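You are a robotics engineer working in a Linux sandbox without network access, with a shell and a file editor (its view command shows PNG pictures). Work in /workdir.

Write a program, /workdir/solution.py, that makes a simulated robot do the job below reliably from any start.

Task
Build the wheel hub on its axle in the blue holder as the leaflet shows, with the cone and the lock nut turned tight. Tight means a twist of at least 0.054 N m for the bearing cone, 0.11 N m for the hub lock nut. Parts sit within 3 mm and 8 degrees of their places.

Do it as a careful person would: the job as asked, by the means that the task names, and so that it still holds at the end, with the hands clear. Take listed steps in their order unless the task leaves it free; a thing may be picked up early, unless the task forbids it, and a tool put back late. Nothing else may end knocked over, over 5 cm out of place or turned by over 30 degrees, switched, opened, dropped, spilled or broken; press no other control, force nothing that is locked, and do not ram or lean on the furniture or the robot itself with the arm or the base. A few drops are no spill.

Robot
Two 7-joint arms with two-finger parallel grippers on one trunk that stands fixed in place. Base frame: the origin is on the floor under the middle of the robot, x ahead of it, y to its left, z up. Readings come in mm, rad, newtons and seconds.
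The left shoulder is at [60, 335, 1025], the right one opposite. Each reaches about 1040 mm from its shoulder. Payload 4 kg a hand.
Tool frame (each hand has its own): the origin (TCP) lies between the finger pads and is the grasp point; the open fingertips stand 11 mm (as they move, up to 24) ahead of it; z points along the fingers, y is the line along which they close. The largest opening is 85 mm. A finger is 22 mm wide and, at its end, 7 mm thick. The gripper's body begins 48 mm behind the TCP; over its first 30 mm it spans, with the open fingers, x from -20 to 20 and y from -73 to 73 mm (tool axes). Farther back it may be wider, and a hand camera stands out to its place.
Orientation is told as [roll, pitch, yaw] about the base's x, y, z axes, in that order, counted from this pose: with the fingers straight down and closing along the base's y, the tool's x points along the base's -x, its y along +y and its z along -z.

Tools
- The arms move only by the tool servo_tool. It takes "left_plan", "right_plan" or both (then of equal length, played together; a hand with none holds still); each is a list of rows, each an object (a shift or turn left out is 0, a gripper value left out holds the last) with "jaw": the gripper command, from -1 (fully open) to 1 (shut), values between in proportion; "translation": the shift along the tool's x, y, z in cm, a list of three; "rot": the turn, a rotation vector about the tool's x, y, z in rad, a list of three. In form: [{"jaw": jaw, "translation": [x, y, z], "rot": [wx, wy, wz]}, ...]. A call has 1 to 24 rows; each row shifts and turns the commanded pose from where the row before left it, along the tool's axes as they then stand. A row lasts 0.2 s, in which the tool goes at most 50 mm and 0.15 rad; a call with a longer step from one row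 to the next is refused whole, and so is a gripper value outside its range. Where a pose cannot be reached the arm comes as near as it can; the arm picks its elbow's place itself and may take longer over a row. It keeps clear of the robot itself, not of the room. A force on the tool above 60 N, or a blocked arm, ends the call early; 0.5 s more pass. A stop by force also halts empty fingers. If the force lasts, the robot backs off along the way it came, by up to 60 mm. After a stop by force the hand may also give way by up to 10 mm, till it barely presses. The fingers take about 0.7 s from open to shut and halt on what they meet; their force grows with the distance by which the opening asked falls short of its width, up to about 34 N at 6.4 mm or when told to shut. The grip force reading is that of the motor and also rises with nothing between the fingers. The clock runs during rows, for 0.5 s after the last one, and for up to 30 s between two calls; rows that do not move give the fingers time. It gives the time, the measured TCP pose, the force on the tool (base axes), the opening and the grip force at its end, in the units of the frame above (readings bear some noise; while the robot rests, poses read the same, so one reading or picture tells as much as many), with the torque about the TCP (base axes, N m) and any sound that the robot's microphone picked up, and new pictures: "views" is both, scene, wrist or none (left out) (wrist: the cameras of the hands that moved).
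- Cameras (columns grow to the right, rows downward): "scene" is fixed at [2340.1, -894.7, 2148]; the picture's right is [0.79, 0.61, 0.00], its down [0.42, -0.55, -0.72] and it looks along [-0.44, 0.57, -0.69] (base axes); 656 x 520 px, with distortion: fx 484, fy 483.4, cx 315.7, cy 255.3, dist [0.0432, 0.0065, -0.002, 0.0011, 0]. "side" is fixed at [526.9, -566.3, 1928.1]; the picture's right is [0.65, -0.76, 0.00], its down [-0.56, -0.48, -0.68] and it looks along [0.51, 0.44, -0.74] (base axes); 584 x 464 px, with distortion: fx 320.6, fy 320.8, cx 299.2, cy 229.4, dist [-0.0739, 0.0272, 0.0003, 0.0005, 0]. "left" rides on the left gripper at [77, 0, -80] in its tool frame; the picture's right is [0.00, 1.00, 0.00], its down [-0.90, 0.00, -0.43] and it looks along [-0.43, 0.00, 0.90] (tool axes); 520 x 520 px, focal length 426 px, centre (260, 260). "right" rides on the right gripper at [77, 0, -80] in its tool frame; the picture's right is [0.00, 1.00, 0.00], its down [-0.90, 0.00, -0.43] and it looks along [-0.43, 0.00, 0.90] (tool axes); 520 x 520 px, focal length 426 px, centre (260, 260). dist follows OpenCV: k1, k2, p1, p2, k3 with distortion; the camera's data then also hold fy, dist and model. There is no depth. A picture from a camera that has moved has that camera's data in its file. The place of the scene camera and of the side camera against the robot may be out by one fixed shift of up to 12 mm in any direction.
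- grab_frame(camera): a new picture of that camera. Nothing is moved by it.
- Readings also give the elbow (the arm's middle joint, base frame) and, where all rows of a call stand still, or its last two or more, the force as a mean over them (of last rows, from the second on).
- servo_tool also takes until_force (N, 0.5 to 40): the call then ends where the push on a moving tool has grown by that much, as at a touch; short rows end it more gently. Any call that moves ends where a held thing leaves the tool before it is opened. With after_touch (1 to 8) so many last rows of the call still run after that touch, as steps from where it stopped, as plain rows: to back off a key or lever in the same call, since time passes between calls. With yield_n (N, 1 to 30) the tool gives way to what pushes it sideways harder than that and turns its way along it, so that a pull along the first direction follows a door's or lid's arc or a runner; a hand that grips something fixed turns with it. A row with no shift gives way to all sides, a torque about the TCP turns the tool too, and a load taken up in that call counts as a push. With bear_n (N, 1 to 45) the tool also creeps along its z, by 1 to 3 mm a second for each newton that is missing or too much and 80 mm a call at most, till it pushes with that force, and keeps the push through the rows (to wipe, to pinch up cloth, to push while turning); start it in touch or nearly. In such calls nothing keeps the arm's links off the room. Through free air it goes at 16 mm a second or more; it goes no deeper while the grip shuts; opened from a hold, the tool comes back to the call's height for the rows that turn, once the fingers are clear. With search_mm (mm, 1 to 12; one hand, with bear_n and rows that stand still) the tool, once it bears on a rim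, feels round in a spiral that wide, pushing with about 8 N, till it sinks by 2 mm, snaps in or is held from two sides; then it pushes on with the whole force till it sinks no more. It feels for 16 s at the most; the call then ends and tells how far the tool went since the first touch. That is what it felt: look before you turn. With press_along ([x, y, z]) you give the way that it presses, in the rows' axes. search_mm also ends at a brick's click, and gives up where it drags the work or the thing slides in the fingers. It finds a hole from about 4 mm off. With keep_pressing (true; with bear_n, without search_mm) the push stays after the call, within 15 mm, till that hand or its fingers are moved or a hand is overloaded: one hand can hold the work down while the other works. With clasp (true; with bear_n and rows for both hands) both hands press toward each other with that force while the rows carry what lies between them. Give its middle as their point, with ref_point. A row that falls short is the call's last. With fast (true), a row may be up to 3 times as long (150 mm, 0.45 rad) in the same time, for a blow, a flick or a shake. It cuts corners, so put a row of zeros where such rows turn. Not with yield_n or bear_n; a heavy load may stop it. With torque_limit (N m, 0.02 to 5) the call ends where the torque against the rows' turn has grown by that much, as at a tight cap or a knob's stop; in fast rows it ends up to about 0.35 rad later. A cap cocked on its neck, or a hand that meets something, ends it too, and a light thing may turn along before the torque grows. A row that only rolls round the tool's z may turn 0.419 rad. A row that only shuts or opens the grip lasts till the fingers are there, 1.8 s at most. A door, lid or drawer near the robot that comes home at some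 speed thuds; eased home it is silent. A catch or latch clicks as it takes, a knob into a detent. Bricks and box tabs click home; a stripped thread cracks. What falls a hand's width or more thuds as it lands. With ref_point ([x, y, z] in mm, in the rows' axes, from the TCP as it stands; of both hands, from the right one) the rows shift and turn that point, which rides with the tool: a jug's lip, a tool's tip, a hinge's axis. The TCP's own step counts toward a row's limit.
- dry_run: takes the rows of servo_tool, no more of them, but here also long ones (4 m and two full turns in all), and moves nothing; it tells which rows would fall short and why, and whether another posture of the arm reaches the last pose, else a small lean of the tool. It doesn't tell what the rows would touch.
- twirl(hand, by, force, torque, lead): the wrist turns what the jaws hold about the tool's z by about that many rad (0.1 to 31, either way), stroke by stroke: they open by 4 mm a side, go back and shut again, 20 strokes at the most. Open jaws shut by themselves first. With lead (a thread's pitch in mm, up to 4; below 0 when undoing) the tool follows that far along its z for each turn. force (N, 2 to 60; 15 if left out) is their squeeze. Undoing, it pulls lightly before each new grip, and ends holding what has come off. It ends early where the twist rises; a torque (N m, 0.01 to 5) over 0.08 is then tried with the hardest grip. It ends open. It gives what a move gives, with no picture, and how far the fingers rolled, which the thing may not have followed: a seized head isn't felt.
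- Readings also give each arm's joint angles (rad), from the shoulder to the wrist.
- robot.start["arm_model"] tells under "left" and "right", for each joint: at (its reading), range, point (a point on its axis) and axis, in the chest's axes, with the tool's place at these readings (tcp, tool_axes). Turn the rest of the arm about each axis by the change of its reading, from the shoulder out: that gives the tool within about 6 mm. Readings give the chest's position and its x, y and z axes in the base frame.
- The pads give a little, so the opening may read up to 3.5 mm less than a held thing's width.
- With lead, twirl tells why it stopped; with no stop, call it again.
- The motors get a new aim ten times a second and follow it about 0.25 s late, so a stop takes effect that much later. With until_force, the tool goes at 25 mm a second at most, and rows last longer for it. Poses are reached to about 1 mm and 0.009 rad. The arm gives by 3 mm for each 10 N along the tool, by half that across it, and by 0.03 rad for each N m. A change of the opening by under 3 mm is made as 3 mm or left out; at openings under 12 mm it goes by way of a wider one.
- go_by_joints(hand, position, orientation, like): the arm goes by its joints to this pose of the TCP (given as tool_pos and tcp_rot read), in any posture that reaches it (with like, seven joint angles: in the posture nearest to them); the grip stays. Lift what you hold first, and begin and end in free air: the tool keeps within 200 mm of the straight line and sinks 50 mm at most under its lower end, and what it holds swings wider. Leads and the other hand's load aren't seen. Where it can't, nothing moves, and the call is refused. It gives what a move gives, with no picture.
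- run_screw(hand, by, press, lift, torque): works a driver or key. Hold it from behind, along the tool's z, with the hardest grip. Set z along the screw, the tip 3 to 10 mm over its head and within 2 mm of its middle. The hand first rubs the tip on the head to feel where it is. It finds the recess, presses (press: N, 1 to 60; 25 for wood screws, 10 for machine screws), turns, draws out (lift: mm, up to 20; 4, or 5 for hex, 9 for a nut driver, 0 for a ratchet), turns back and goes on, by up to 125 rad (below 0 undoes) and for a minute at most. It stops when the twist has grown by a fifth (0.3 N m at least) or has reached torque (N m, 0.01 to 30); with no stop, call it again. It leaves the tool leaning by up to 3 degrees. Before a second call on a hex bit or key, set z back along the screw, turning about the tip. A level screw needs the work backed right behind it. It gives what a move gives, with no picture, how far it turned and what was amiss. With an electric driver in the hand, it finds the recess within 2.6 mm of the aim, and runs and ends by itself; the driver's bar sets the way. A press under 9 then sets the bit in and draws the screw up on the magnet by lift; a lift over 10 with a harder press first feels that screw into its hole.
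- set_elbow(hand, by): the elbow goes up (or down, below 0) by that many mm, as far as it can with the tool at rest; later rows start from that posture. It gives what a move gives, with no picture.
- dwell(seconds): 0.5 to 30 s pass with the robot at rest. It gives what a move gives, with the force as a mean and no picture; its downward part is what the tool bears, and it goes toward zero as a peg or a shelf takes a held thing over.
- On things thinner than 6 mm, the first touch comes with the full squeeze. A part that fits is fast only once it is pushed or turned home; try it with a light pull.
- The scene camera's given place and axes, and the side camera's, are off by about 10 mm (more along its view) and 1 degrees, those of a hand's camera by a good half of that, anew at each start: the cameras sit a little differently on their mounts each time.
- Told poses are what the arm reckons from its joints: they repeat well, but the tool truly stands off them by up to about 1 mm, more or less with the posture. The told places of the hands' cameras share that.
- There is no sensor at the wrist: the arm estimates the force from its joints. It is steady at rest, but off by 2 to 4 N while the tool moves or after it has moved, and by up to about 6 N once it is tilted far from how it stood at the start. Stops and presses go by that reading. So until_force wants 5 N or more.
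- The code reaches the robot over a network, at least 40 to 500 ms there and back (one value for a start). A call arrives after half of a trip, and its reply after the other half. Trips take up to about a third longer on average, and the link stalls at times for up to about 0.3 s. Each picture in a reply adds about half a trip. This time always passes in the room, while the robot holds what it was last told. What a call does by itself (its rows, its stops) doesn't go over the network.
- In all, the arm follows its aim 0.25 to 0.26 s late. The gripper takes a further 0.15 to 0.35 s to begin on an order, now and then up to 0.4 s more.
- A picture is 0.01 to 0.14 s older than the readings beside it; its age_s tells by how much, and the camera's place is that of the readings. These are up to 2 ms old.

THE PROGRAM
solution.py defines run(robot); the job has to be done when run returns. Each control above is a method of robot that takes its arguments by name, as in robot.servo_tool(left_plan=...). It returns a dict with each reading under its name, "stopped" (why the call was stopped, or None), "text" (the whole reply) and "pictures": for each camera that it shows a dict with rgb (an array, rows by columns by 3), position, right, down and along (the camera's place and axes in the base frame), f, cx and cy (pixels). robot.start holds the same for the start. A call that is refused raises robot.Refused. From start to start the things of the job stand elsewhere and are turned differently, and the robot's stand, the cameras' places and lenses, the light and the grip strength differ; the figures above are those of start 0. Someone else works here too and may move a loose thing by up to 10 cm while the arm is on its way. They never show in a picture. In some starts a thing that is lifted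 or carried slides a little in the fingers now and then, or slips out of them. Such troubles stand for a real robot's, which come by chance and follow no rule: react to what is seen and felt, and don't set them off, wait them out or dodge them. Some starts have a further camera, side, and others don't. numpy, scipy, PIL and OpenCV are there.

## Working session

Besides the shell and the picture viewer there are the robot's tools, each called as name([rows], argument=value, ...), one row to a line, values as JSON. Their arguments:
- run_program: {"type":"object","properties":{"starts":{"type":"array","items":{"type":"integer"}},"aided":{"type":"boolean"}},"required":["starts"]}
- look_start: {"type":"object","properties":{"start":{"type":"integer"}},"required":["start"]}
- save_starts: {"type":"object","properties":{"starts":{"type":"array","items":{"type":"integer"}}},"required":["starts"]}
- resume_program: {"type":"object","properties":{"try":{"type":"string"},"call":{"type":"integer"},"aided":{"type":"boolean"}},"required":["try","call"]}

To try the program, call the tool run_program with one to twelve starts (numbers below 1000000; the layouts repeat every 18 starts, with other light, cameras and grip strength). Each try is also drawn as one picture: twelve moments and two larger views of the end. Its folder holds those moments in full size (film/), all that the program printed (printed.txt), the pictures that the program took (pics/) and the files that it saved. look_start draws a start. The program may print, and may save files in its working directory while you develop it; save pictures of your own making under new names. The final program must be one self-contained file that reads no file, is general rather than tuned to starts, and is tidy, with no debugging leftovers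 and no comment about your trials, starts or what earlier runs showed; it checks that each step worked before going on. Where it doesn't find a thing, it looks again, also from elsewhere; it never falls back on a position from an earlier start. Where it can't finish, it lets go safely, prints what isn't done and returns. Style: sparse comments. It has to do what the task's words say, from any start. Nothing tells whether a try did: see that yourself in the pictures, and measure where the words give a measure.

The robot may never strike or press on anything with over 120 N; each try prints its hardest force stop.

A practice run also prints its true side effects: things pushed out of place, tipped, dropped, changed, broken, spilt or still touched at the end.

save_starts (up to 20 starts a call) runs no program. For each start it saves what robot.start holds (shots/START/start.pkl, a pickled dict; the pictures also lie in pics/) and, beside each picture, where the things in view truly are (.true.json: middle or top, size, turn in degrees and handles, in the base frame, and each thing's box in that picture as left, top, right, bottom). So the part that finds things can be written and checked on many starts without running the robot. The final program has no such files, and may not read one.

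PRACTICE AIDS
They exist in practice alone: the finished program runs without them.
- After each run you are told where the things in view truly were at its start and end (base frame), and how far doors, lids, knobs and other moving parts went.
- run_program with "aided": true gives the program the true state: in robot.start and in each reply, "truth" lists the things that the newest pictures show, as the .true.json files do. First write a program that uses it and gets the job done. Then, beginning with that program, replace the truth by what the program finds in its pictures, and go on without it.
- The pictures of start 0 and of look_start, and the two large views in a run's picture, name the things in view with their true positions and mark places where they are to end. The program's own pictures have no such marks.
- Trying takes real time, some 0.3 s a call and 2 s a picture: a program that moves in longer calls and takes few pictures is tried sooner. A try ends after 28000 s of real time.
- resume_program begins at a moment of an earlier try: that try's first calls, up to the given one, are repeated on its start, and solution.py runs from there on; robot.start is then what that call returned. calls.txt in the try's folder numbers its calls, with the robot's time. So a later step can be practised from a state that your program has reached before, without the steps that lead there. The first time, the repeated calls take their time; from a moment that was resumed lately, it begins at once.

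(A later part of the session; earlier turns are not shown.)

run_program(starts=[200,201,203,205,206,210,211,213], aided=true)

```text
start 200: the program ran to its end; ended at 383 s after 243 calls; force stops 0; side effects: hb axle on the floor; hb spacer on the floor; picture: runs/025_start200/film.png
truly, at the start (base frame, mm): hub axle middle [598.0, 262.0, 833.0], turned -124.0 degrees; dust ring middle [633.0, -34.0, 770.0], turned -88.0 degrees; ball cage middle [683.0, -33.0, 771.0], turned -88.0 degrees; hub shell middle [769.0, 193.0, 783.0], turned 165.0 degrees; ball cage middle [684.0, -83.0, 771.0], turned -88.0 degrees; dust ring middle [634.0, -84.0, 770.0], turned -88.0 degrees; brass spacer middle [636.0, -134.0, 770.0], turned -88.0 degrees; bearing cone middle [681.0, 254.0, 761.0], turned 157.0 degrees; hub lock nut middle [686.0, -133.0, 772.0], turned -88.0 degrees; axle block middle [598.0, 262.0, 764.0], turned -124.0 degrees; hand brush middle [750.0, -300.0, 789.0], turned 5.0 degrees; hub parts board middle [684.0, -83.0, 762.0], turned -88.0 degrees
truly, at the end (base frame, mm): hub axle middle [304.0, 83.0, 9.0], turned -97.0 degrees; dust ring middle [603.0, -20.0, 762.0], turned -75.0 degrees; ball cage middle [689.0, -35.0, 772.0], turned -86.0 degrees; hub shell middle [689.0, 296.0, 778.0], turned 19.0 degrees; ball cage middle [706.0, -93.0, 770.0], turned -130.0 degrees; dust ring middle [595.0, -97.0, 759.0], turned -95.0 degrees; bearing cone middle [698.0, 236.0, 759.0], turned -128.0 degrees; hub lock nut middle [714.0, -92.0, 764.0], turned 176.0 degrees; hub parts board middle [684.0, -83.0, 762.0], turned -88.0 degrees; hand brush middle [750.0, -300.0, 789.0], turned 5.0 degrees; axle block middle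 [597.0, 263.0, 764.0], turned -124.0 degrees
768.0] 39.804
[103 166s] cand brass spacer [ 635.49 -134.72  766.28] 0.709 0.709 2
[103 166s] close brass spacer [ 635.34 -133.02  766.98] [ 635.49 -134.02  768.18]
[103 166s] grip 0.0 -0.0 0.47
[110 177s] down [0.47 0.59 0.08] None
[114 185s] TEXT ['heard: thud, thud, thud']
[118 191s]    T brass spacer [208.0, -98.0, 9.0] 165.0 90 [-4.0, 22.0]
[118 191s] FLOOR brass spacer
[123 198s] cand ball cage [683.33 -82.41 766.98] 0.626 0.57 2
[123 198s] close ball cage [683.33 -82.56 766.68] [683.13 -82.26 768.18]
[123 198s] grip 0.262 -0.13 0.47
[126 204s] down [0.3  0.74 0.19] None
[134 217s]    T ball cage [706.0, -92.0, 770.0] -130.0 151 [757.0, 782.0]
[134 217s]    T hub lock nut [714.0, -92.0, 764.0] 176.0 180 [760.0, 768.0]
[140 225s] DROP ball cage | [706. -92. 770.] 151 [757.0, 782.0] 19.313
[145 232s] cand dust ring [633.33 -84.07 766.63] 0.736 0.736 2
[145 232s] close dust ring [634.53 -83.72 766.08] [633.18 -83.72 768.18]
[145 232s] grip 0.262 -0.13 0.47
[148 239s] down [0.43 0.5  0.89] None
[156 252s]    T dust ring [595.0, -97.0, 759.0] -94.0 24 [749.0, 768.0]
[162 259s] DROP dust ring | [595. -97. 759.] 24 [749.0, 768.0] 37.433
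[167 265s] cand ball cage [682.03 -33.01 767.48] 0.656 0.599 2
[167 265s] close ball cage [681.88 -32.86 766.83] [681.88 -33.01 768.18]
[167 265s] grip 0.0 -0.0 0.47
[173 276s] down [-0.25 -0.58 -0.01] None
[181 289s]    T dust ring [632.0, -35.0, 770.0] -88.0 0 [768.0, 773.0]
[181 289s]    T ball cage [689.0, -35.0, 772.0] -86.0 44 [757.0, 787.0]
[181 289s]    T ball cage [706.0, -93.0, 770.0] -130.0 151 [757.0, 782.0]
[187 296s] DROP ball cage | [689. -35. 772.] 44 [757.0, 787.0] 4.384
[192 303s] cand dust ring [632.33 -34.93 765.93] 0.72 0.72 2
[192 303s] close dust ring [631.98 -34.78 764.78] [631.63 -34.58 768.18]
[192 303s] grip 0.786 0.39 0.47
[199 314s] down [-0.03 -0.3  -0.21] None
[207 328s]    T dust ring [603.0, -20.0, 762.0] -75.0 0 [760.0, 765.0]
[207 328s]    T dust ring [595.0, -97.0, 759.0] -95.0 23 [749.0, 768.0]
[213 336s] DROP dust ring | [603. -20. 762.] 0 [760.0, 765.0] 26.364
[218 344s] cand axle [596.23 262.94 760.63] 0.534 0.329 2
[218 344s] close axle [596.33 262.09 759.18] [596.08 262.94 760.18]
[218 344s] grip 0.0 -0.0 0.0
[218 344s] block 55.126
[225 356s] down [ 0.02 -0.04 -0.38] None
[229 363s] TEXT ['heard: thud']
[233 369s]    T hub axle [304.0, 83.0, 9.0] -97.0 93 [-9.0, 27.0]
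[233 369s] FLOOR axle
[242 382s] OVER
The hub is built, with the cone and the lock nut tight.
[243 383s] END 306.08

start 201: the program ran to its end; ended at 374 s after 237 calls; force stops 0; side effects: hb axle on the floor; hb shell on the floor; picture: runs/025_start201/film.png
truly, at the start (base frame, mm): hub axle middle [586.0, 219.0, 833.0], turned -96.0 degrees; dust ring middle [618.0, -77.0, 770.0], turned -102.0 degrees; ball cage middle [667.0, -88.0, 771.0], turned -102.0 degrees; hub shell middle [563.0, 127.0, 783.0], turned 154.0 degrees; ball cage middle [656.0, -137.0, 771.0], turned -102.0 degrees; dust ring middle [607.0, -126.0, 770.0], turned -102.0 degrees; brass spacer middle [597.0, -175.0, 770.0], turned -102.0 degrees; bearing cone middle [560.0, 26.0, 761.0], turned 83.0 degrees; hub lock nut middle [646.0, -186.0, 772.0], turned -102.0 degrees; hub parts board middle [656.0, -137.0, 762.0], turned -102.0 degrees; axle block middle [586.0, 219.0, 764.0], turned -96.0 degrees; hand brush middle [750.0, -350.0, 789.0], turned 5.0 degrees
truly, at the end (base frame, mm): hub axle middle [474.0, 163.0, 9.0], turned -104.0 degrees; dust ring middle [520.0, -80.0, 755.0], turned -66.0 degrees; ball cage middle [674.0, -89.0, 772.0], turned -118.0 degrees; hub shell middle [66.0, 302.0, 28.0], turned 50.0 degrees; ball cage middle [656.0, -137.0, 771.0], turned -92.0 degrees; dust ring middle [620.0, -119.0, 771.0], turned -95.0 degrees; brass spacer middle [543.0, -75.0, 752.0], turned -103.0 degrees; bearing cone middle [619.0, 29.0, 761.0], turned 117.0 degrees; hub lock nut middle [631.0, -239.0, 754.0], turned 114.0 degrees; hub parts board middle [656.0, -137.0, 762.0], turned -102.0 degrees; hand brush middle [750.0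, -350.0, 789.0], turned 5.0 degrees
ing [618.0, -78.0, 770.0] -102.0 0 [768.0, 773.0]
[81 134s]    T ball cage [666.0, -88.0, 771.0] -102.0 0 [768.0, 775.0]
[81 134s]    T hub lock nut [631.0, -239.0, 754.0] 114.0 180 [750.0, 758.0]
[87 141s] DROP lock nut | [ 631. -239.  754.] 180 [750.0, 758.0] 51.0
[92 148s] cand brass spacer [ 597.82 -176.62  765.21] 0.673 0.673 2
[92 148s] close brass spacer [ 597.97 -176.27  767.46] [ 597.82 -175.92  767.66]
[92 148s] grip 0.262 -0.13 0.47
[95 155s] down [ 0.6  -0.54  1.  ] None
[103 168s]    T brass spacer [543.0, -75.0, 752.0] -103.0 0 [750.0, 755.0]
[109 176s] DROP brass spacer | [543. -75. 752.] 0 [750.0, 755.0] 112.295
[114 182s] cand ball cage [ 657.   -137.93  767.26] 0.59 0.585 2
[114 182s] close ball cage [ 656.65 -137.58  767.36] [ 656.85 -137.78  767.66]
[114 182s] grip 0.524 -0.26 0.47
[119 192s] down [ 0.43  0.18 -0.09] None
[133 212s] DROP ball cage | [ 656. -137.  771.] 0 [768.0, 775.0] 2.671
[138 220s] cand dust ring [618.51 -78.88 766.91] 0.717 0.717 2
[138 220s] close dust ring [618.66 -77.83 768.36] [618.51 -78.73 767.66]
[138 220s] grip 2.995 -0.26 0.47
[145 231s] down [0.14 0.22 0.02] None
[153 244s]    T dust ring [520.0, -80.0, 755.0] -66.0 10 [749.0, 761.0]
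[159 252s] DROP dust ring | [520. -80. 755.] 10 [749.0, 761.0] 93.694
[164 258s] cand ball cage [667.2  -89.18 767.06] 0.597 0.591 2
[164 258s] close ball cage [667.05 -88.88 766.96] [667.2  -89.03 767.66]
[164 258s] grip 1.047 -0.52 0.47
[170 269s] down [-0.86 -0.44 -0.39] None
[178 282s]    T ball cage [674.0, -89.0, 772.0] -118.0 44 [757.0, 787.0]
[184 289s] DROP ball cage | [674. -89. 772.] 44 [757.0, 787.0] 3.43
[189 296s] cand dust ring [ 608.17 -127.24  767.26] 0.708 0.708 2
[189 296s] close dust ring [ 607.82 -127.09  766.96] [ 608.02 -127.24  767.66]
[189 296s] grip 0.0 -0.0 0.47
[193 304s] down [ 0.5  -0.23  1.12] None
[201 317s]    T dust ring [620.0, -119.0, 771.0] -95.0 34 [756.0, 786.0]
[207 324s] DROP dust ring | [ 620. -119.  771.] 34 [756.0, 786.0] 8.315
[212 333s] cand axle [587.35 218.42 759.76] 0.492 0.272 2
[212 333s] close axle [586.1  218.42 758.66] [587.35 218.42 759.66]
[212 333s] grip 0.0 -0.0 0.0
[212 333s] block 83.437
[219 346s] down [-0.15  0.28  0.44] None
[223 353s] TEXT ['heard: thud, thud']
[227 360s]    T hub axle [474.0, 163.0, 9.0] -104.0 93 [-9.0, 26.0]
[227 360s]    T axle block [587.0, 219.0, 764.0] -96.0 0 [750.0, 777.0]
[227 360s] FLOOR axle
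[236 373s] OVER
The hub is built, with the cone and the lock nut tight.
[237 374s] END 301.17

start 203: the program ran to its end; ended at 401 s after 260 calls; force stops 0; side effects: none; picture: runs/025_start203/film.png
truly, at the start (base frame, mm): hub axle middle [700.0, 214.0, 833.0], turned -112.0 degrees; dust ring middle [676.0, -70.0, 770.0], turned -70.0 degrees; hub shell middle [566.0, 130.0, 783.0], turned 164.0 degrees; ball cage middle [740.0, -100.0, 771.0], turned -70.0 degrees; dust ring middle [692.0, -117.0, 770.0], turned -70.0 degrees; brass spacer middle [709.0, -164.0, 770.0], turned -70.0 degrees; bearing cone middle [698.0, 79.0, 771.0], turned 30.0 degrees; hub lock nut middle [756.0, -148.0, 772.0], turned -70.0 degrees; axle block middle [700.0, 214.0, 764.0], turned -112.0 degrees; hand brush middle [750.0, -350.0, 789.0], turned 5.0 degrees; hub parts board middle [740.0, -100.0, 762.0], turned -70.0 degrees; leaflet middle [678.0, 557.0, 883.0], turned -72.0 degrees
truly, at the end (base frame, mm): hub axle middle [605.0, 225.0, 760.0], turned -96.0 degrees; dust ring middle [637.0, -79.0, 759.0], turned -23.0 degrees; ball cage middle [683.0, -36.0, 763.0], turned -158.0 degrees; hub shell middle [659.0, 168.0, 778.0], turned 74.0 degrees; ball cage middle [713.0, -101.0, 763.0], turned -79.0 degrees; dust ring middle [697.0, -109.0, 774.0], turned -68.0 degrees; brass spacer middle [691.0, -139.0, 762.0], turned 169.0 degrees; bearing cone middle [799.0, 22.0, 759.0], turned 1.0 degrees; hub lock nut middle [754.0, -151.0, 775.0], turned -53.0 degrees; hub parts board middle [739.0, -100.0, 762.0], turned -70.0 degrees; hand brush middle [750.0, -350.0, 789.0], turned 5.0 degrees; axle block middle [700.0, 215.0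, 764.0], turned -112.0 degrees
83.0, -36.0, 763.0] -158.0 180 [760.0, 767.0]
[191 292s] DROP ball cage | [683. -36. 763.] 180 [760.0, 767.0] 35.169
[196 299s] cand dust ring [ 689.81 -117.49  768.36] 0.641 0.6 2
[196 299s] close dust ring [ 691.36 -116.99  766.96] [ 689.96 -117.49  767.96]
[196 299s] grip 93.406 0.91 0.47
[200 306s] down [-0.09  0.02  0.31] None
[208 320s]    T ball cage [713.0, -101.0, 763.0] -79.0 180 [760.0, 767.0]
[208 320s]    T dust ring [697.0, -109.0, 774.0] -68.0 18 [765.0, 783.0]
[208 320s]    T brass spacer [691.0, -139.0, 762.0] 169.0 180 [760.0, 765.0]
[208 320s]    T hub lock nut [754.0, -151.0, 775.0] -53.0 30 [765.0, 784.0]
[208 320s]    T hub parts board [739.0, -100.0, 762.0] -70.0 0 [750.0, 774.0]
[214 327s] DROP dust ring | [ 697. -109.  774.] 18 [765.0, 783.0] 2.815
[224 343s] cand axle [700.93 209.03 748.26] 0.359 0.106 2
[224 343s] cand dust ring [635.3  -78.67 755.01] 0.654 0.652 2
[224 343s] cand dust ring [ 695.58 -108.82  769.31] 0.651 0.651 2
[224 343s] cand ball cage [681.83 -35.57 759.76] 0.62 0.617 3
[224 343s] cand ball cage [ 712.78 -100.92  758.81] 0.396 0.246 2
[224 343s] cand ball cage [681.83 -35.57 759.76] 0.62 0.617 3
[224 343s] cand ball cage [ 712.78 -100.92  758.81] 0.396 0.246 2
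[224 343s] cand dust ring [635.3  -78.67 755.01] 0.654 0.652 2
[224 343s] cand dust ring [ 695.58 -108.82  769.31] 0.651 0.651 2
[224 343s] cand bearing cone [ 752.98 -151.72  753.01] 0.474 0.194 2
[224 343s] cand brass spacer [ 689.3  -138.79  759.86] 0.635 0.626 2
[224 343s] cand lock nut [798.33  17.73 760.96] 0.328 0.145 3
[224 343s] cand lock nut [ 752.73 -151.72  768.21] 0.527 0.214 2
[224 343s] stock {'axle': [[701.0, 209.0, 748.0]], 'dust ring': [[635.0, -79.0, 755.0], [696.0, -109.0, 769.0]], 'ball cage': [[682.0, -36.0, 760.0], [713.0, -101.0, 759.0]], 'hub shell': [], 'bearing cone': [], 'brass spacer': [[689.0, -139.0, 760.0]], 'lock nut': []}
[229 354s] cand axle [699.23 214.68 760.26] 0.482 0.28 2
[229 354s] close axle [700.93 209.03 748.26] [699.08 214.68 759.96]
[229 354s] grip 0.0 -0.0 0.0
[229 354s] block 68.172
[236 366s] down [0.22 0.12 0.64] None
[244 379s]    T hub axle [605.0, 225.0, 760.0] -96.0 94 [742.0, 778.0]
[244 379s]    T axle block [700.0, 215.0, 764.0] -112.0 0 [750.0, 777.0]
[250 387s] DROP axle | [605. 225. 760.] 94 [742.0, 778.0] 81.48
[258 399s] SHORT [3.86 0.44 1.94] 0.006 0.001 [ 0.34  0.84 -0.86  0.88  0.75  1.18 -0.34]
[259 399s] OVER
The hub is built, with the cone and the lock nut tight.
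[260 401s] END 320.509

start 205: the program ran to its end; ended at 472 s after 260 calls; force stops 0; side effects: hb axle on the floor; picture: runs/025_start205/film.png
truly, at the start (base frame, mm): hub axle middle [367.0, 426.0, 833.0], turned -33.0 degrees; dust ring middle [532.0, 274.0, 770.0], turned -45.0 degrees; ball cage middle [568.0, 309.0, 771.0], turned -45.0 degrees; hub shell middle [522.0, 578.0, 783.0], turned 141.0 degrees; ball cage middle [603.0, 273.0, 771.0], turned -45.0 degrees; dust ring middle [567.0, 238.0, 770.0], turned -45.0 degrees; bearing cone middle [639.0, 490.0, 761.0], turned -99.0 degrees; hub lock nut middle [638.0, 238.0, 772.0], turned -45.0 degrees; axle block middle [367.0, 426.0, 764.0], turned -33.0 degrees; leaflet middle [298.0, 761.0, 883.0], turned -46.0 degrees; hub parts board middle [603.0, 273.0, 762.0], turned -45.0 degrees
truly, at the end (base frame, mm): hub axle middle [280.0, 291.0, 9.0], turned -9.0 degrees; dust ring middle [530.0, 285.0, 771.0], turned -41.0 degrees; ball cage middle [569.0, 314.0, 772.0], turned -45.0 degrees; hub shell middle [524.0, 661.0, 778.0], turned -175.0 degrees; ball cage middle [567.0, 267.0, 763.0], turned -71.0 degrees; dust ring middle [543.0, 249.0, 767.0], turned -21.0 degrees; brass spacer middle [636.0, 218.0, 762.0], turned -80.0 degrees; bearing cone middle [630.0, 417.0, 761.0], turned 57.0 degrees; hub lock nut middle [652.0, 301.0, 768.0], turned 51.0 degrees; hub parts board middle [601.0, 273.0, 762.0], turned -46.0 degrees; hand brush middle [849.0, 212.0, 789.0], turned 50.0 degrees; axle block middle [367.0, 426.0, 764.0], turned -33.0 degrees
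0]
[213 384s]    T ball cage [569.0, 314.0, 772.0] -45.0 45 [757.0, 787.0]
[213 384s]    T ball cage [567.0, 267.0, 763.0] -71.0 180 [760.0, 767.0]
[213 384s]    T dust ring [543.0, 249.0, 767.0] -21.0 16 [759.0, 774.0]
[213 384s]    T brass spacer [636.0, 218.0, 762.0] -80.0 180 [760.0, 765.0]
[213 384s]    T hub lock nut [652.0, 301.0, 768.0] 51.0 90 [756.0, 781.0]
[213 384s]    T hub parts board [601.0, 273.0, 762.0] -46.0 0 [750.0, 774.0]
[219 394s] DROP dust ring | [543. 249. 767.] 16 [759.0, 774.0] 19.164
[224 406s] SHORT [0.85 0.79 3.84] 0.003 -0.001 [ 1.1   0.06  2.68  2.32  2.5  -0.65 -1.82]
[225 406s] close axle [276.87 666.7  759.12] None
[234 421s] cand axle [276.07 667.   759.12] 0.282 0.248 1
[234 421s] cand axle [284.87 654.35 759.12] 0.281 0.159 1
[234 421s] cand axle [365.22 424.75 759.12] 0.524 0.259 1
[234 421s] cand dust ring [529.09 284.54 767.37] 0.604 0.562 2
[234 421s] cand dust ring [541.6  248.74 760.97] 0.6 0.548 2
[234 421s] cand dust ring [786.96  83.36 759.12] 0.348 0.25 1
[234 421s] cand dust ring [858.95 199.52 759.12] 0.249 0.118 1
[234 421s] cand ball cage [566.02 266.8  758.97] 0.581 0.569 2
[234 421s] cand ball cage [567.07 312.2  766.02] 0.384 0.252 2
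[234 421s] cand ball cage [566.02 266.8  758.97] 0.581 0.569 2
[234 421s] cand ball cage [567.07 312.2  766.02] 0.384 0.252 2
[234 421s] cand dust ring [529.09 284.54 767.37] 0.604 0.562 2
[234 421s] cand dust ring [541.6  248.74 760.97] 0.6 0.548 2
[234 421s] cand dust ring [786.96  83.36 759.12] 0.348 0.25 1
[234 421s] cand dust ring [858.95 199.52 759.12] 0.249 0.118 1
[234 421s] cand bearing cone [364.57 424.45 769.32] 0.4 0.268 2
[234 421s] cand bearing cone [570.12 312.25 752.77] 0.45 0.151 2
[234 421s] cand brass spacer [634.59 217.68 756.27] 0.623 0.615 2
[234 421s] stock {'axle': [[365.0, 425.0, 759.0]], 'dust ring': [[529.0, 285.0, 767.0], [542.0, 249.0, 761.0]], 'ball cage': [[566.0, 267.0, 759.0], [567.0, 312.0, 766.0]], 'hub shell': [], 'bearing cone': [[365.0, 424.0, 769.0]], 'brass spacer': [[635.0, 218.0, 756.0]], 'lock nut': []}
[239 433s] cand axle [365.67 425.7  760.27] 0.531 0.21 2
[239 433s] close axle [365.22 424.75 759.12] [365.67 425.7  760.12]
[239 433s] grip 0.0 -0.0 0.0
[239 433s] block 147.374
[242 441s] down [-0.17  0.2  -0.92] None
[246 449s] TEXT ['heard: thud']
[250 455s]    T hub axle [280.0, 291.0, 9.0] -9.0 93 [-8.0, 25.0]
[250 455s] FLOOR axle
[259 470s] OVER
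The hub is built, with the cone and the lock nut tight.
[260 472s] END 361.655

start 206: the program ran to its end; ended at 424 s after 255 calls; force stops 0; side effects: none; picture: runs/025_start206/film.png
truly, at the start (base frame, mm): hub axle middle [604.0, 246.0, 833.0], turned -67.0 degrees; dust ring middle [670.0, -48.0, 770.0], turned -121.0 degrees; ball cage middle [712.0, -74.0, 771.0], turned -121.0 degrees; hub shell middle [777.0, 120.0, 783.0], turned -164.0 degrees; ball cage middle [686.0, -116.0, 771.0], turned -121.0 degrees; dust ring middle [644.0, -90.0, 770.0], turned -121.0 degrees; brass spacer middle [618.0, -133.0, 770.0], turned -121.0 degrees; bearing cone middle [696.0, -193.0, 771.0], turned -153.0 degrees; hub lock nut middle [660.0, -159.0, 772.0], turned -121.0 degrees; axle block middle [604.0, 246.0, 764.0], turned -67.0 degrees
truly, at the end (base frame, mm): hub axle middle [776.0, 294.0, 759.0], turned -154.0 degrees; dust ring middle [669.0, -47.0, 770.0], turned -121.0 degrees; ball cage middle [703.0, -86.0, 771.0], turned -122.0 degrees; hub shell middle [829.0, 89.0, 778.0], turned -118.0 degrees; ball cage middle [667.0, -144.0, 770.0], turned 51.0 degrees; dust ring middle [650.0, -81.0, 771.0], turned -149.0 degrees; brass spacer middle [605.0, -112.0, 762.0], turned -13.0 degrees; bearing cone middle [694.0, -178.0, 771.0], turned -143.0 degrees; hub lock nut middle [670.0, -90.0, 768.0], turned -140.0 degrees; hub parts board middle [686.0, -116.0, 762.0], turned -122.0 degrees; hand brush middle [750.0, -350.0, 789.0], turned 5.0 degrees
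5s] cand ball cage [712.49 -72.81 767.02] 0.623 0.576 2
[122 205s] cand ball cage [ 686.59 -115.51  767.12] 0.65 0.616 2
[122 205s] close ball cage [712.49 -72.81 766.12] [712.14 -73.11 768.42]
[122 205s] grip 1.57 0.78 0.47
[129 217s] down [-0.59 -0.39 -0.35] None
[137 231s]    T ball cage [703.0, -86.0, 771.0] -122.0 35 [759.0, 782.0]
[137 231s]    T brass spacer [605.0, -112.0, 762.0] -13.0 0 [760.0, 765.0]
[143 239s] DROP ball cage | [703. -86. 771.] 35 [759.0, 782.0] 6.973
[148 247s] cand dust ring [643.14 -88.9  766.97] 0.71 0.71 2
[148 247s] cand dust ring [669.42 -46.21 766.67] 0.73 0.73 2
[148 247s] close dust ring [669.92 -47.21 764.77] [669.42 -46.21 768.42]
[148 247s] grip 1.201 -0.52 0.47
[155 259s] down [ 0.13 -0.24  0.25] None
[163 272s]    T dust ring [669.0, -47.0, 770.0] -121.0 0 [768.0, 773.0]
[169 281s] DROP dust ring | [669. -47. 770.] 0 [768.0, 773.0] 1.905
[174 289s] cand ball cage [ 686.24 -115.21  767.37] 0.639 0.586 2
[174 289s] cand ball cage [702.24 -86.26 768.77] 0.307 0.175 2
[174 289s] close ball cage [ 686.39 -115.56  766.32] [ 686.09 -115.01  768.42]
[174 289s] grip 25.147 -1.04 0.47
[181 301s] down [-0.3   0.54  0.25] None
[189 316s]    T ball cage [667.0, -145.0, 770.0] 51.0 148 [758.0, 782.0]
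[195 324s] DROP ball cage | [ 667. -145.  770.] 148 [758.0, 782.0] 32.477
[200 331s] cand dust ring [643.24 -89.   766.87] 0.703 0.703 2
[200 331s] cand dust ring [668.84 -46.66 768.02] 0.723 0.723 2
[200 331s] close dust ring [643.74 -90.2  764.32] [642.89 -88.65 768.42]
[200 331s] grip 5.103 0.65 0.47
[205 340s] down [-0.2  -0.23  0.05] None
[212 354s] SHORT [2.79 0.39 2.88] 0.002 0.001 [ 0.55  0.64 -0.12  1.25  0.09  0.78 -0.05]
[213 354s]    T ball cage [667.0, -144.0, 770.0] 51.0 148 [758.0, 782.0]
[213 354s]    T dust ring [650.0, -81.0, 771.0] -149.0 37 [757.0, 786.0]
[213 354s]    T bearing cone [694.0, -178.0, 771.0] -143.0 0 [760.0, 782.0]
[219 363s] DROP dust ring | [650. -81. 771.] 37 [757.0, 786.0] 6.984
[224 372s] cand axle [604.64 246.59 760.32] 0.523 0.317 2
[224 372s] close axle [604.49 246.74 761.02] [604.64 246.59 760.42]
[224 372s] grip 0.0 -0.0 0.0
[224 372s] block 112.78
[229 382s] down [ 0.06 -0.09  0.68] None
[237 396s]    T hub axle [776.0, 294.0, 759.0] -154.0 93 [740.0, 777.0]
[237 396s]    T axle block [605.0, 246.0, 764.0] -67.0 0 [750.0, 777.0]
[245 408s] DROP axle | [776. 294. 759.] 93 [740.0, 777.0] 167.584
[254 422s] OVER
The hub is built, with the cone and the lock nut tight.
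[255 424s] END 331.103

start 210: the program ran to its end; ended at 423 s after 267 calls; force stops 0; side effects: none; picture: runs/025_start210/film.png
truly, at the start (base frame, mm): hub axle middle [583.0, 278.0, 833.0], turned -93.0 degrees; dust ring middle [573.0, -74.0, 770.0], turned -89.0 degrees; ball cage middle [623.0, -73.0, 771.0], turned -89.0 degrees; hub shell middle [814.0, -62.0, 783.0], turned -94.0 degrees; ball cage middle [623.0, -123.0, 771.0], turned -89.0 degrees; dust ring middle [573.0, -124.0, 770.0], turned -89.0 degrees; brass spacer middle [574.0, -174.0, 770.0], turned -89.0 degrees; bearing cone middle [773.0, 30.0, 761.0], turned 170.0 degrees; hub lock nut middle [624.0, -173.0, 772.0], turned -89.0 degrees; axle block middle [583.0, 278.0, 764.0], turned -93.0 degrees; hub parts board middle [623.0, -123.0, 762.0], turned -89.0 degrees; leaflet middle [743.0, 461.0, 883.0], turned -87.0 degrees
truly, at the end (base frame, mm): 
767.95] 0.663 0.649 2
[71 116s] close lock nut [ 623.87 -175.04  766.  ] [ 624.02 -175.19  768.1 ]
[71 116s] grip 0.595 -0.295 0.47
[77 126s] down [-0.26 -0.34 -0.44] None
[91 147s] DROP lock nut | [ 624. -173.  772.] 0 [768.0, 776.0] 9.375
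[96 153s] cand brass spacer [ 574.32 -175.32  768.4 ] 0.703 0.565 2
[96 153s] close brass spacer [ 572.8  -175.82  759.1 ] [ 574.32 -175.32  768.1 ]
[96 153s] grip 0.0 -0.0 0.47
[103 164s] down [-0.24 -0.23  0.86] None
[117 185s] DROP brass spacer | [ 574. -174.  770.] 0 [768.0, 773.0] 7.802
[122 192s] cand ball cage [ 623.27 -125.19  768.05] 0.588 0.537 2
[122 192s] close ball cage [ 623.42 -125.04  766.2 ] [ 623.27 -125.19  768.1 ]
[122 192s] grip 0.0 -0.0 0.47
[129 203s] down [ 0.28  0.02 -0.63] None
[143 224s] DROP ball cage | [ 623. -123.  771.] 0 [768.0, 775.0] 4.881
[148 232s] cand dust ring [572.77 -76.12 769.75] 0.682 0.583 2
[148 232s] close dust ring [573.42 -74.42 769.3 ] [573.12 -76.12 768.1 ]
[148 232s] grip 5.422 -1.56 0.47
[156 247s] down [ 0.16 -0.42  0.57] None
[170 269s] DROP dust ring | [573. -74. 770.] 0 [768.0, 773.0] 3.984
[175 275s] cand ball cage [623.22 -75.74 767.5 ] 0.589 0.588 2
[175 275s] close ball cage [623.07 -74.69 767.4 ] [623.07 -75.59 768.1 ]
[175 275s] grip 2.037 -0.26 0.47
[181 285s] down [-0.31 -0.57 -0.23] None
[195 306s] DROP ball cage | [623. -73. 771.] 0 [768.0, 775.0] 6.083
[199 313s] SHORT [-26.26  23.49   1.01] -0.007 0.0 [ 0.4   1.44 -1.16  0.07  0.69  1.78  1.76]
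[200 313s] cand dust ring [ 573.89 -124.26  768.95] 0.703 0.703 2
[200 313s] close dust ring [ 574.04 -124.76  767.65] [ 573.74 -124.46  768.1 ]
[200 313s] grip 4.77 -0.26 0.47
[207 325s] down [0.12 0.06 3.27] None
[207 325s] missed 46.4
[214 336s] cand dust ring [ 573.74 -126.63  768.45] 0.687 0.63 2
[214 336s] close dust ring [ 573.74 -124.46  768.1 ] [ 573.74 -126.48  768.1 ]
[214 336s] grip 3.136 -1.56 0.47
[220 349s] down [ 0.   -0.17 -0.33] None
[224 356s] TEXT ['heard: thud']
[229 366s] SHORT [2.51 3.37 0.4 ] -0.028 -0.001 [ 0.59  0.69 -0.34  1.71  0.71  0.37 -0.67]
[234 371s] DROP dust ring | [ 573. -124.  770.] 0 [768.0, 773.0] 2.72
[239 380s] cand axle [583.57 276.46 760.55] 0.51 0.316 2
[239 380s] close axle [583.47 276.66 761.3 ] [583.42 276.46 760.1 ]
[239 380s] grip 0.0 -0.0 0.0
[239 380s] block 87.557
[243 389s] down [-0.32 -0.36  0.9 ] None
[257 409s] DROP axle | [583. 278. 833.] 0 [760.0, 906.0] 29.908
[266 422s] OVER
The hub is built, with the cone and the lock nut tight.
[267 423s] END 325.861

start 211: the program ran to its end; ended at 580 s after 349 calls; force stops 0; side effects: none; picture: runs/025_start211/film.png
truly, at the start (base frame, mm): hub axle middle [306.0, 482.0, 833.0], turned -45.0 degrees; dust ring middle [586.0, 333.0, 770.0], turned -23.0 degrees; ball cage middle [606.0, 379.0, 771.0], turned -23.0 degrees; hub shell middle [477.0, 564.0, 783.0], turned 105.0 degrees; ball cage middle [652.0, 359.0, 771.0], turned -23.0 degrees; dust ring middle [633.0, 313.0, 770.0], turned -23.0 degrees; bearing cone middle [451.0, 363.0, 761.0], turned -57.0 degrees; hub lock nut middle [698.0, 340.0, 772.0], turned -23.0 degrees; axle block middle [306.0, 482.0, 764.0], turned -45.0 degrees; leaflet middle [283.0, 810.0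, 883.0], turned -41.0 degrees; hub parts board middle [652.0, 359.0, 762.0], turned -23.0 degrees
truly, at the end (base frame, mm): 
 [651.19 356.77 768.36] [650.99 356.27 768.36]
[248 421s] grip 4.992 1.82 0.47
[255 433s] down [-0.54 -0.5   0.61] None
[269 456s] DROP ball cage | [652. 359. 771.] 0 [768.0, 775.0] 10.082
[271 460s] SHORT [28.36 -2.98 -6.5 ] 0.195 0.001 [ 2.28 -1.77  0.71  1.89 -1.59 -1.98  3.06]
[273 461s] SHORT [-49.63 -47.81  66.49] 0.197 -0.001 [ 2.27 -1.77  0.71  1.89 -1.59 -1.98  3.06]
[274 461s] cand dust ring [584.18 329.39 765.86] 0.716 0.716 2
[274 461s] close dust ring [585.38 330.74 767.06] [583.83 329.54 768.36]
[274 461s] grip 3.637 -1.04 0.47
[276 464s] SHORT [-45.06  37.09 102.71] 0.199 0.001 [ 2.32 -1.8   0.64  1.89 -1.56 -2.05  3.05]
[281 472s] cand dust ring [584.48 329.89 766.11] 0.695 0.695 2
[281 472s] close dust ring [583.83 329.54 768.36] [584.33 329.09 768.36]
[281 472s] grip 4.016 0.65 0.47
[288 483s] down [ 0.19  0.22 -0.49] None
[302 503s] DROP dust ring | [586. 333. 770.] 0 [768.0, 773.0] 6.815
[307 510s] close axle [448.54 347.62 759.36] None
[316 526s] cand axle [315.49 485.32 759.36] 0.225 0.129 1
[316 526s] cand dust ring [657.56 273.01 754.46] 0.696 0.696 2
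[316 526s] cand dust ring [580.66 335.86 763.26] 0.566 0.542 2
[316 526s] cand dust ring [787.88  82.68 759.36] 0.328 0.222 1
[316 526s] cand ball cage [638.24 365.22 771.06] 0.482 0.36 2
[316 526s] cand ball cage [599.59 379.02 762.76] 0.425 0.281 3
[316 526s] cand ball cage [638.24 365.22 771.06] 0.482 0.36 2
[316 526s] cand ball cage [599.59 379.02 762.76] 0.425 0.281 3
[316 526s] cand dust ring [657.56 273.01 754.46] 0.696 0.696 2
[316 526s] cand dust ring [580.66 335.86 763.26] 0.566 0.542 2
[316 526s] cand dust ring [787.88  82.68 759.36] 0.328 0.222 1
[316 526s] cand bearing cone [305.24 479.72 770.76] 0.352 0.204 3
[316 526s] cand bearing cone [641.54 365.47 752.71] 0.407 0.144 2
[316 526s] cand brass spacer [689.81 268.48 754.81] 0.637 0.637 2
[316 526s] stock {'axle': [[315.0, 485.0, 759.0]], 'dust ring': [[658.0, 273.0, 754.0], [581.0, 336.0, 763.0]], 'ball cage': [[638.0, 365.0, 771.0], [600.0, 379.0, 763.0]], 'hub shell': [], 'bearing cone': [], 'brass spacer': [[690.0, 268.0, 755.0]], 'lock nut': []}
[321 537s] cand axle [306.09 480.77 759.96] 0.51 0.106 2
[321 537s] close axle [315.49 485.32 759.36] [306.24 480.77 760.36]
[321 537s] grip 0.0 -0.0 0.0
[321 537s] block 134.958
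[325 546s] down [ 0.16 -0.67  1.04] None
[339 566s] DROP axle | [306. 482. 833.] 0 [760.0, 906.0] 15.016
[348 579s] OVER
The hub is built, with the cone and the lock nut tight.
[349 580s] END 449.23

start 213: the program ran to its end; ended at 559 s after 288 calls; force stops 0; side effects: hb axle on the floor; hb shell on the floor; picture: runs/025_start213/film.png
truly, at the start (base frame, mm): hub axle middle [313.0, 515.0, 833.0], turned -47.0 degrees; dust ring middle [521.0, 319.0, 770.0], turned -44.0 degrees; ball cage middle [555.0, 355.0, 771.0], turned -44.0 degrees; hub shell middle [174.0, 562.0, 783.0], turned -6.0 degrees; ball cage middle [591.0, 320.0, 771.0], turned -44.0 degrees; dust ring middle [556.0, 284.0, 770.0], turned -44.0 degrees; brass spacer middle [592.0, 249.0, 770.0], turned -44.0 degrees; bearing cone middle [685.0, 487.0, 761.0], turned 64.0 degrees; hub lock nut middle [627.0, 285.0, 772.0], turned -44.0 degrees; axle block middle [313.0, 515.0, 764.0], turned -47.0 degrees; hub parts board middle [591.0, 320.0, 762.0], turned -44.0 degrees
truly, at the end (base frame, mm): 
] 0.571 0.542 2
[146 290s] cand ball cage [556.15 354.61 767.37] 0.586 0.576 2
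[146 290s] close ball cage [592.15 319.81 767.62] [592.   319.86 768.07]
[146 290s] grip 3.141 -1.56 0.47
[149 297s] down [ 0.6  -0.15  0.4 ] None
[163 323s] DROP ball cage | [591. 320. 771.] 0 [768.0, 775.0] 7.941
[168 333s] cand dust ring [557.82 283.92 767.37] 0.723 0.723 2
[168 333s] cand dust ring [521.95 318.99 767.67] 0.708 0.708 2
[168 333s] close dust ring [521.45 319.29 767.62] [521.95 319.14 768.07]
[168 333s] grip 4.176 -1.56 0.47
[173 343s] down [0.13 0.27 0.11] None
[187 368s] DROP dust ring | [521. 319. 770.] 0 [768.0, 773.0] 8.393
[192 378s] cand ball cage [557.2  354.26 767.97] 0.614 0.585 2
[192 378s] close ball cage [556.5  354.81 767.27] [557.2  354.26 768.07]
[192 378s] grip 4.889 -0.0 0.65
[197 389s] down [0.2  0.44 0.07] None
[211 416s] DROP ball cage | [555. 355. 771.] 0 [768.0, 775.0] 10.589
[216 425s] cand dust ring [557.57 283.97 767.62] 0.711 0.711 2
[216 425s] close dust ring [557.22 284.12 766.92] [557.57 284.12 768.07]
[216 425s] grip 4.235 -1.43 0.47
[223 438s] down [-0.36 -0.   -0.39] None
[237 463s] DROP dust ring | [556. 284. 770.] 0 [768.0, 773.0] 8.824
[243 475s] close axle [177.4  570.16 759.07] None
[252 491s] cand axle [314.8  514.66 761.47] 0.446 0.247 2
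[252 491s] cand dust ring [527.42 339.65 763.27] 0.676 0.676 2
[252 491s] cand dust ring [569.91 293.06 764.17] 0.607 0.607 2
[252 491s] cand dust ring [763.01 129.89 759.07] 0.211 0.119 1
[252 491s] cand dust ring [527.42 339.65 763.27] 0.676 0.676 2
[252 491s] cand dust ring [569.91 293.06 764.17] 0.607 0.607 2
[252 491s] cand dust ring [763.01 129.89 759.07] 0.211 0.119 1
[252 491s] cand bearing cone [566.8  355.36 751.97] 0.403 0.171 2
[252 491s] cand brass spacer [606.36 276.01 756.57] 0.634 0.627 2
[252 491s] cand lock nut [629.15 336.41 765.82] 0.456 0.159 2
[252 491s] stock {'axle': [[315.0, 515.0, 761.0]], 'dust ring': [[527.0, 340.0, 763.0], [570.0, 293.0, 764.0]], 'ball cage': [], 'hub shell': [], 'bearing cone': [], 'brass spacer': [[606.0, 276.0, 757.0]], 'lock nut': []}
[257 504s] cand axle [314.45 514.56 761.17] 0.509 0.248 2
[257 504s] close axle [314.8  514.66 761.47] [314.3  514.56 760.07]
[257 504s] grip 0.0 -0.0 0.0
[257 504s] block 132.513
[264 518s] down [-0.5   0.44  1.03] None
[268 527s] TEXT ['heard: thud']
[278 542s] DROP axle | [313. 515. 833.] 0 [760.0, 906.0] 10.387
[287 557s] OVER
The hub is built, with the cone and the lock nut tight.
[288 559s] END 434.042
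```

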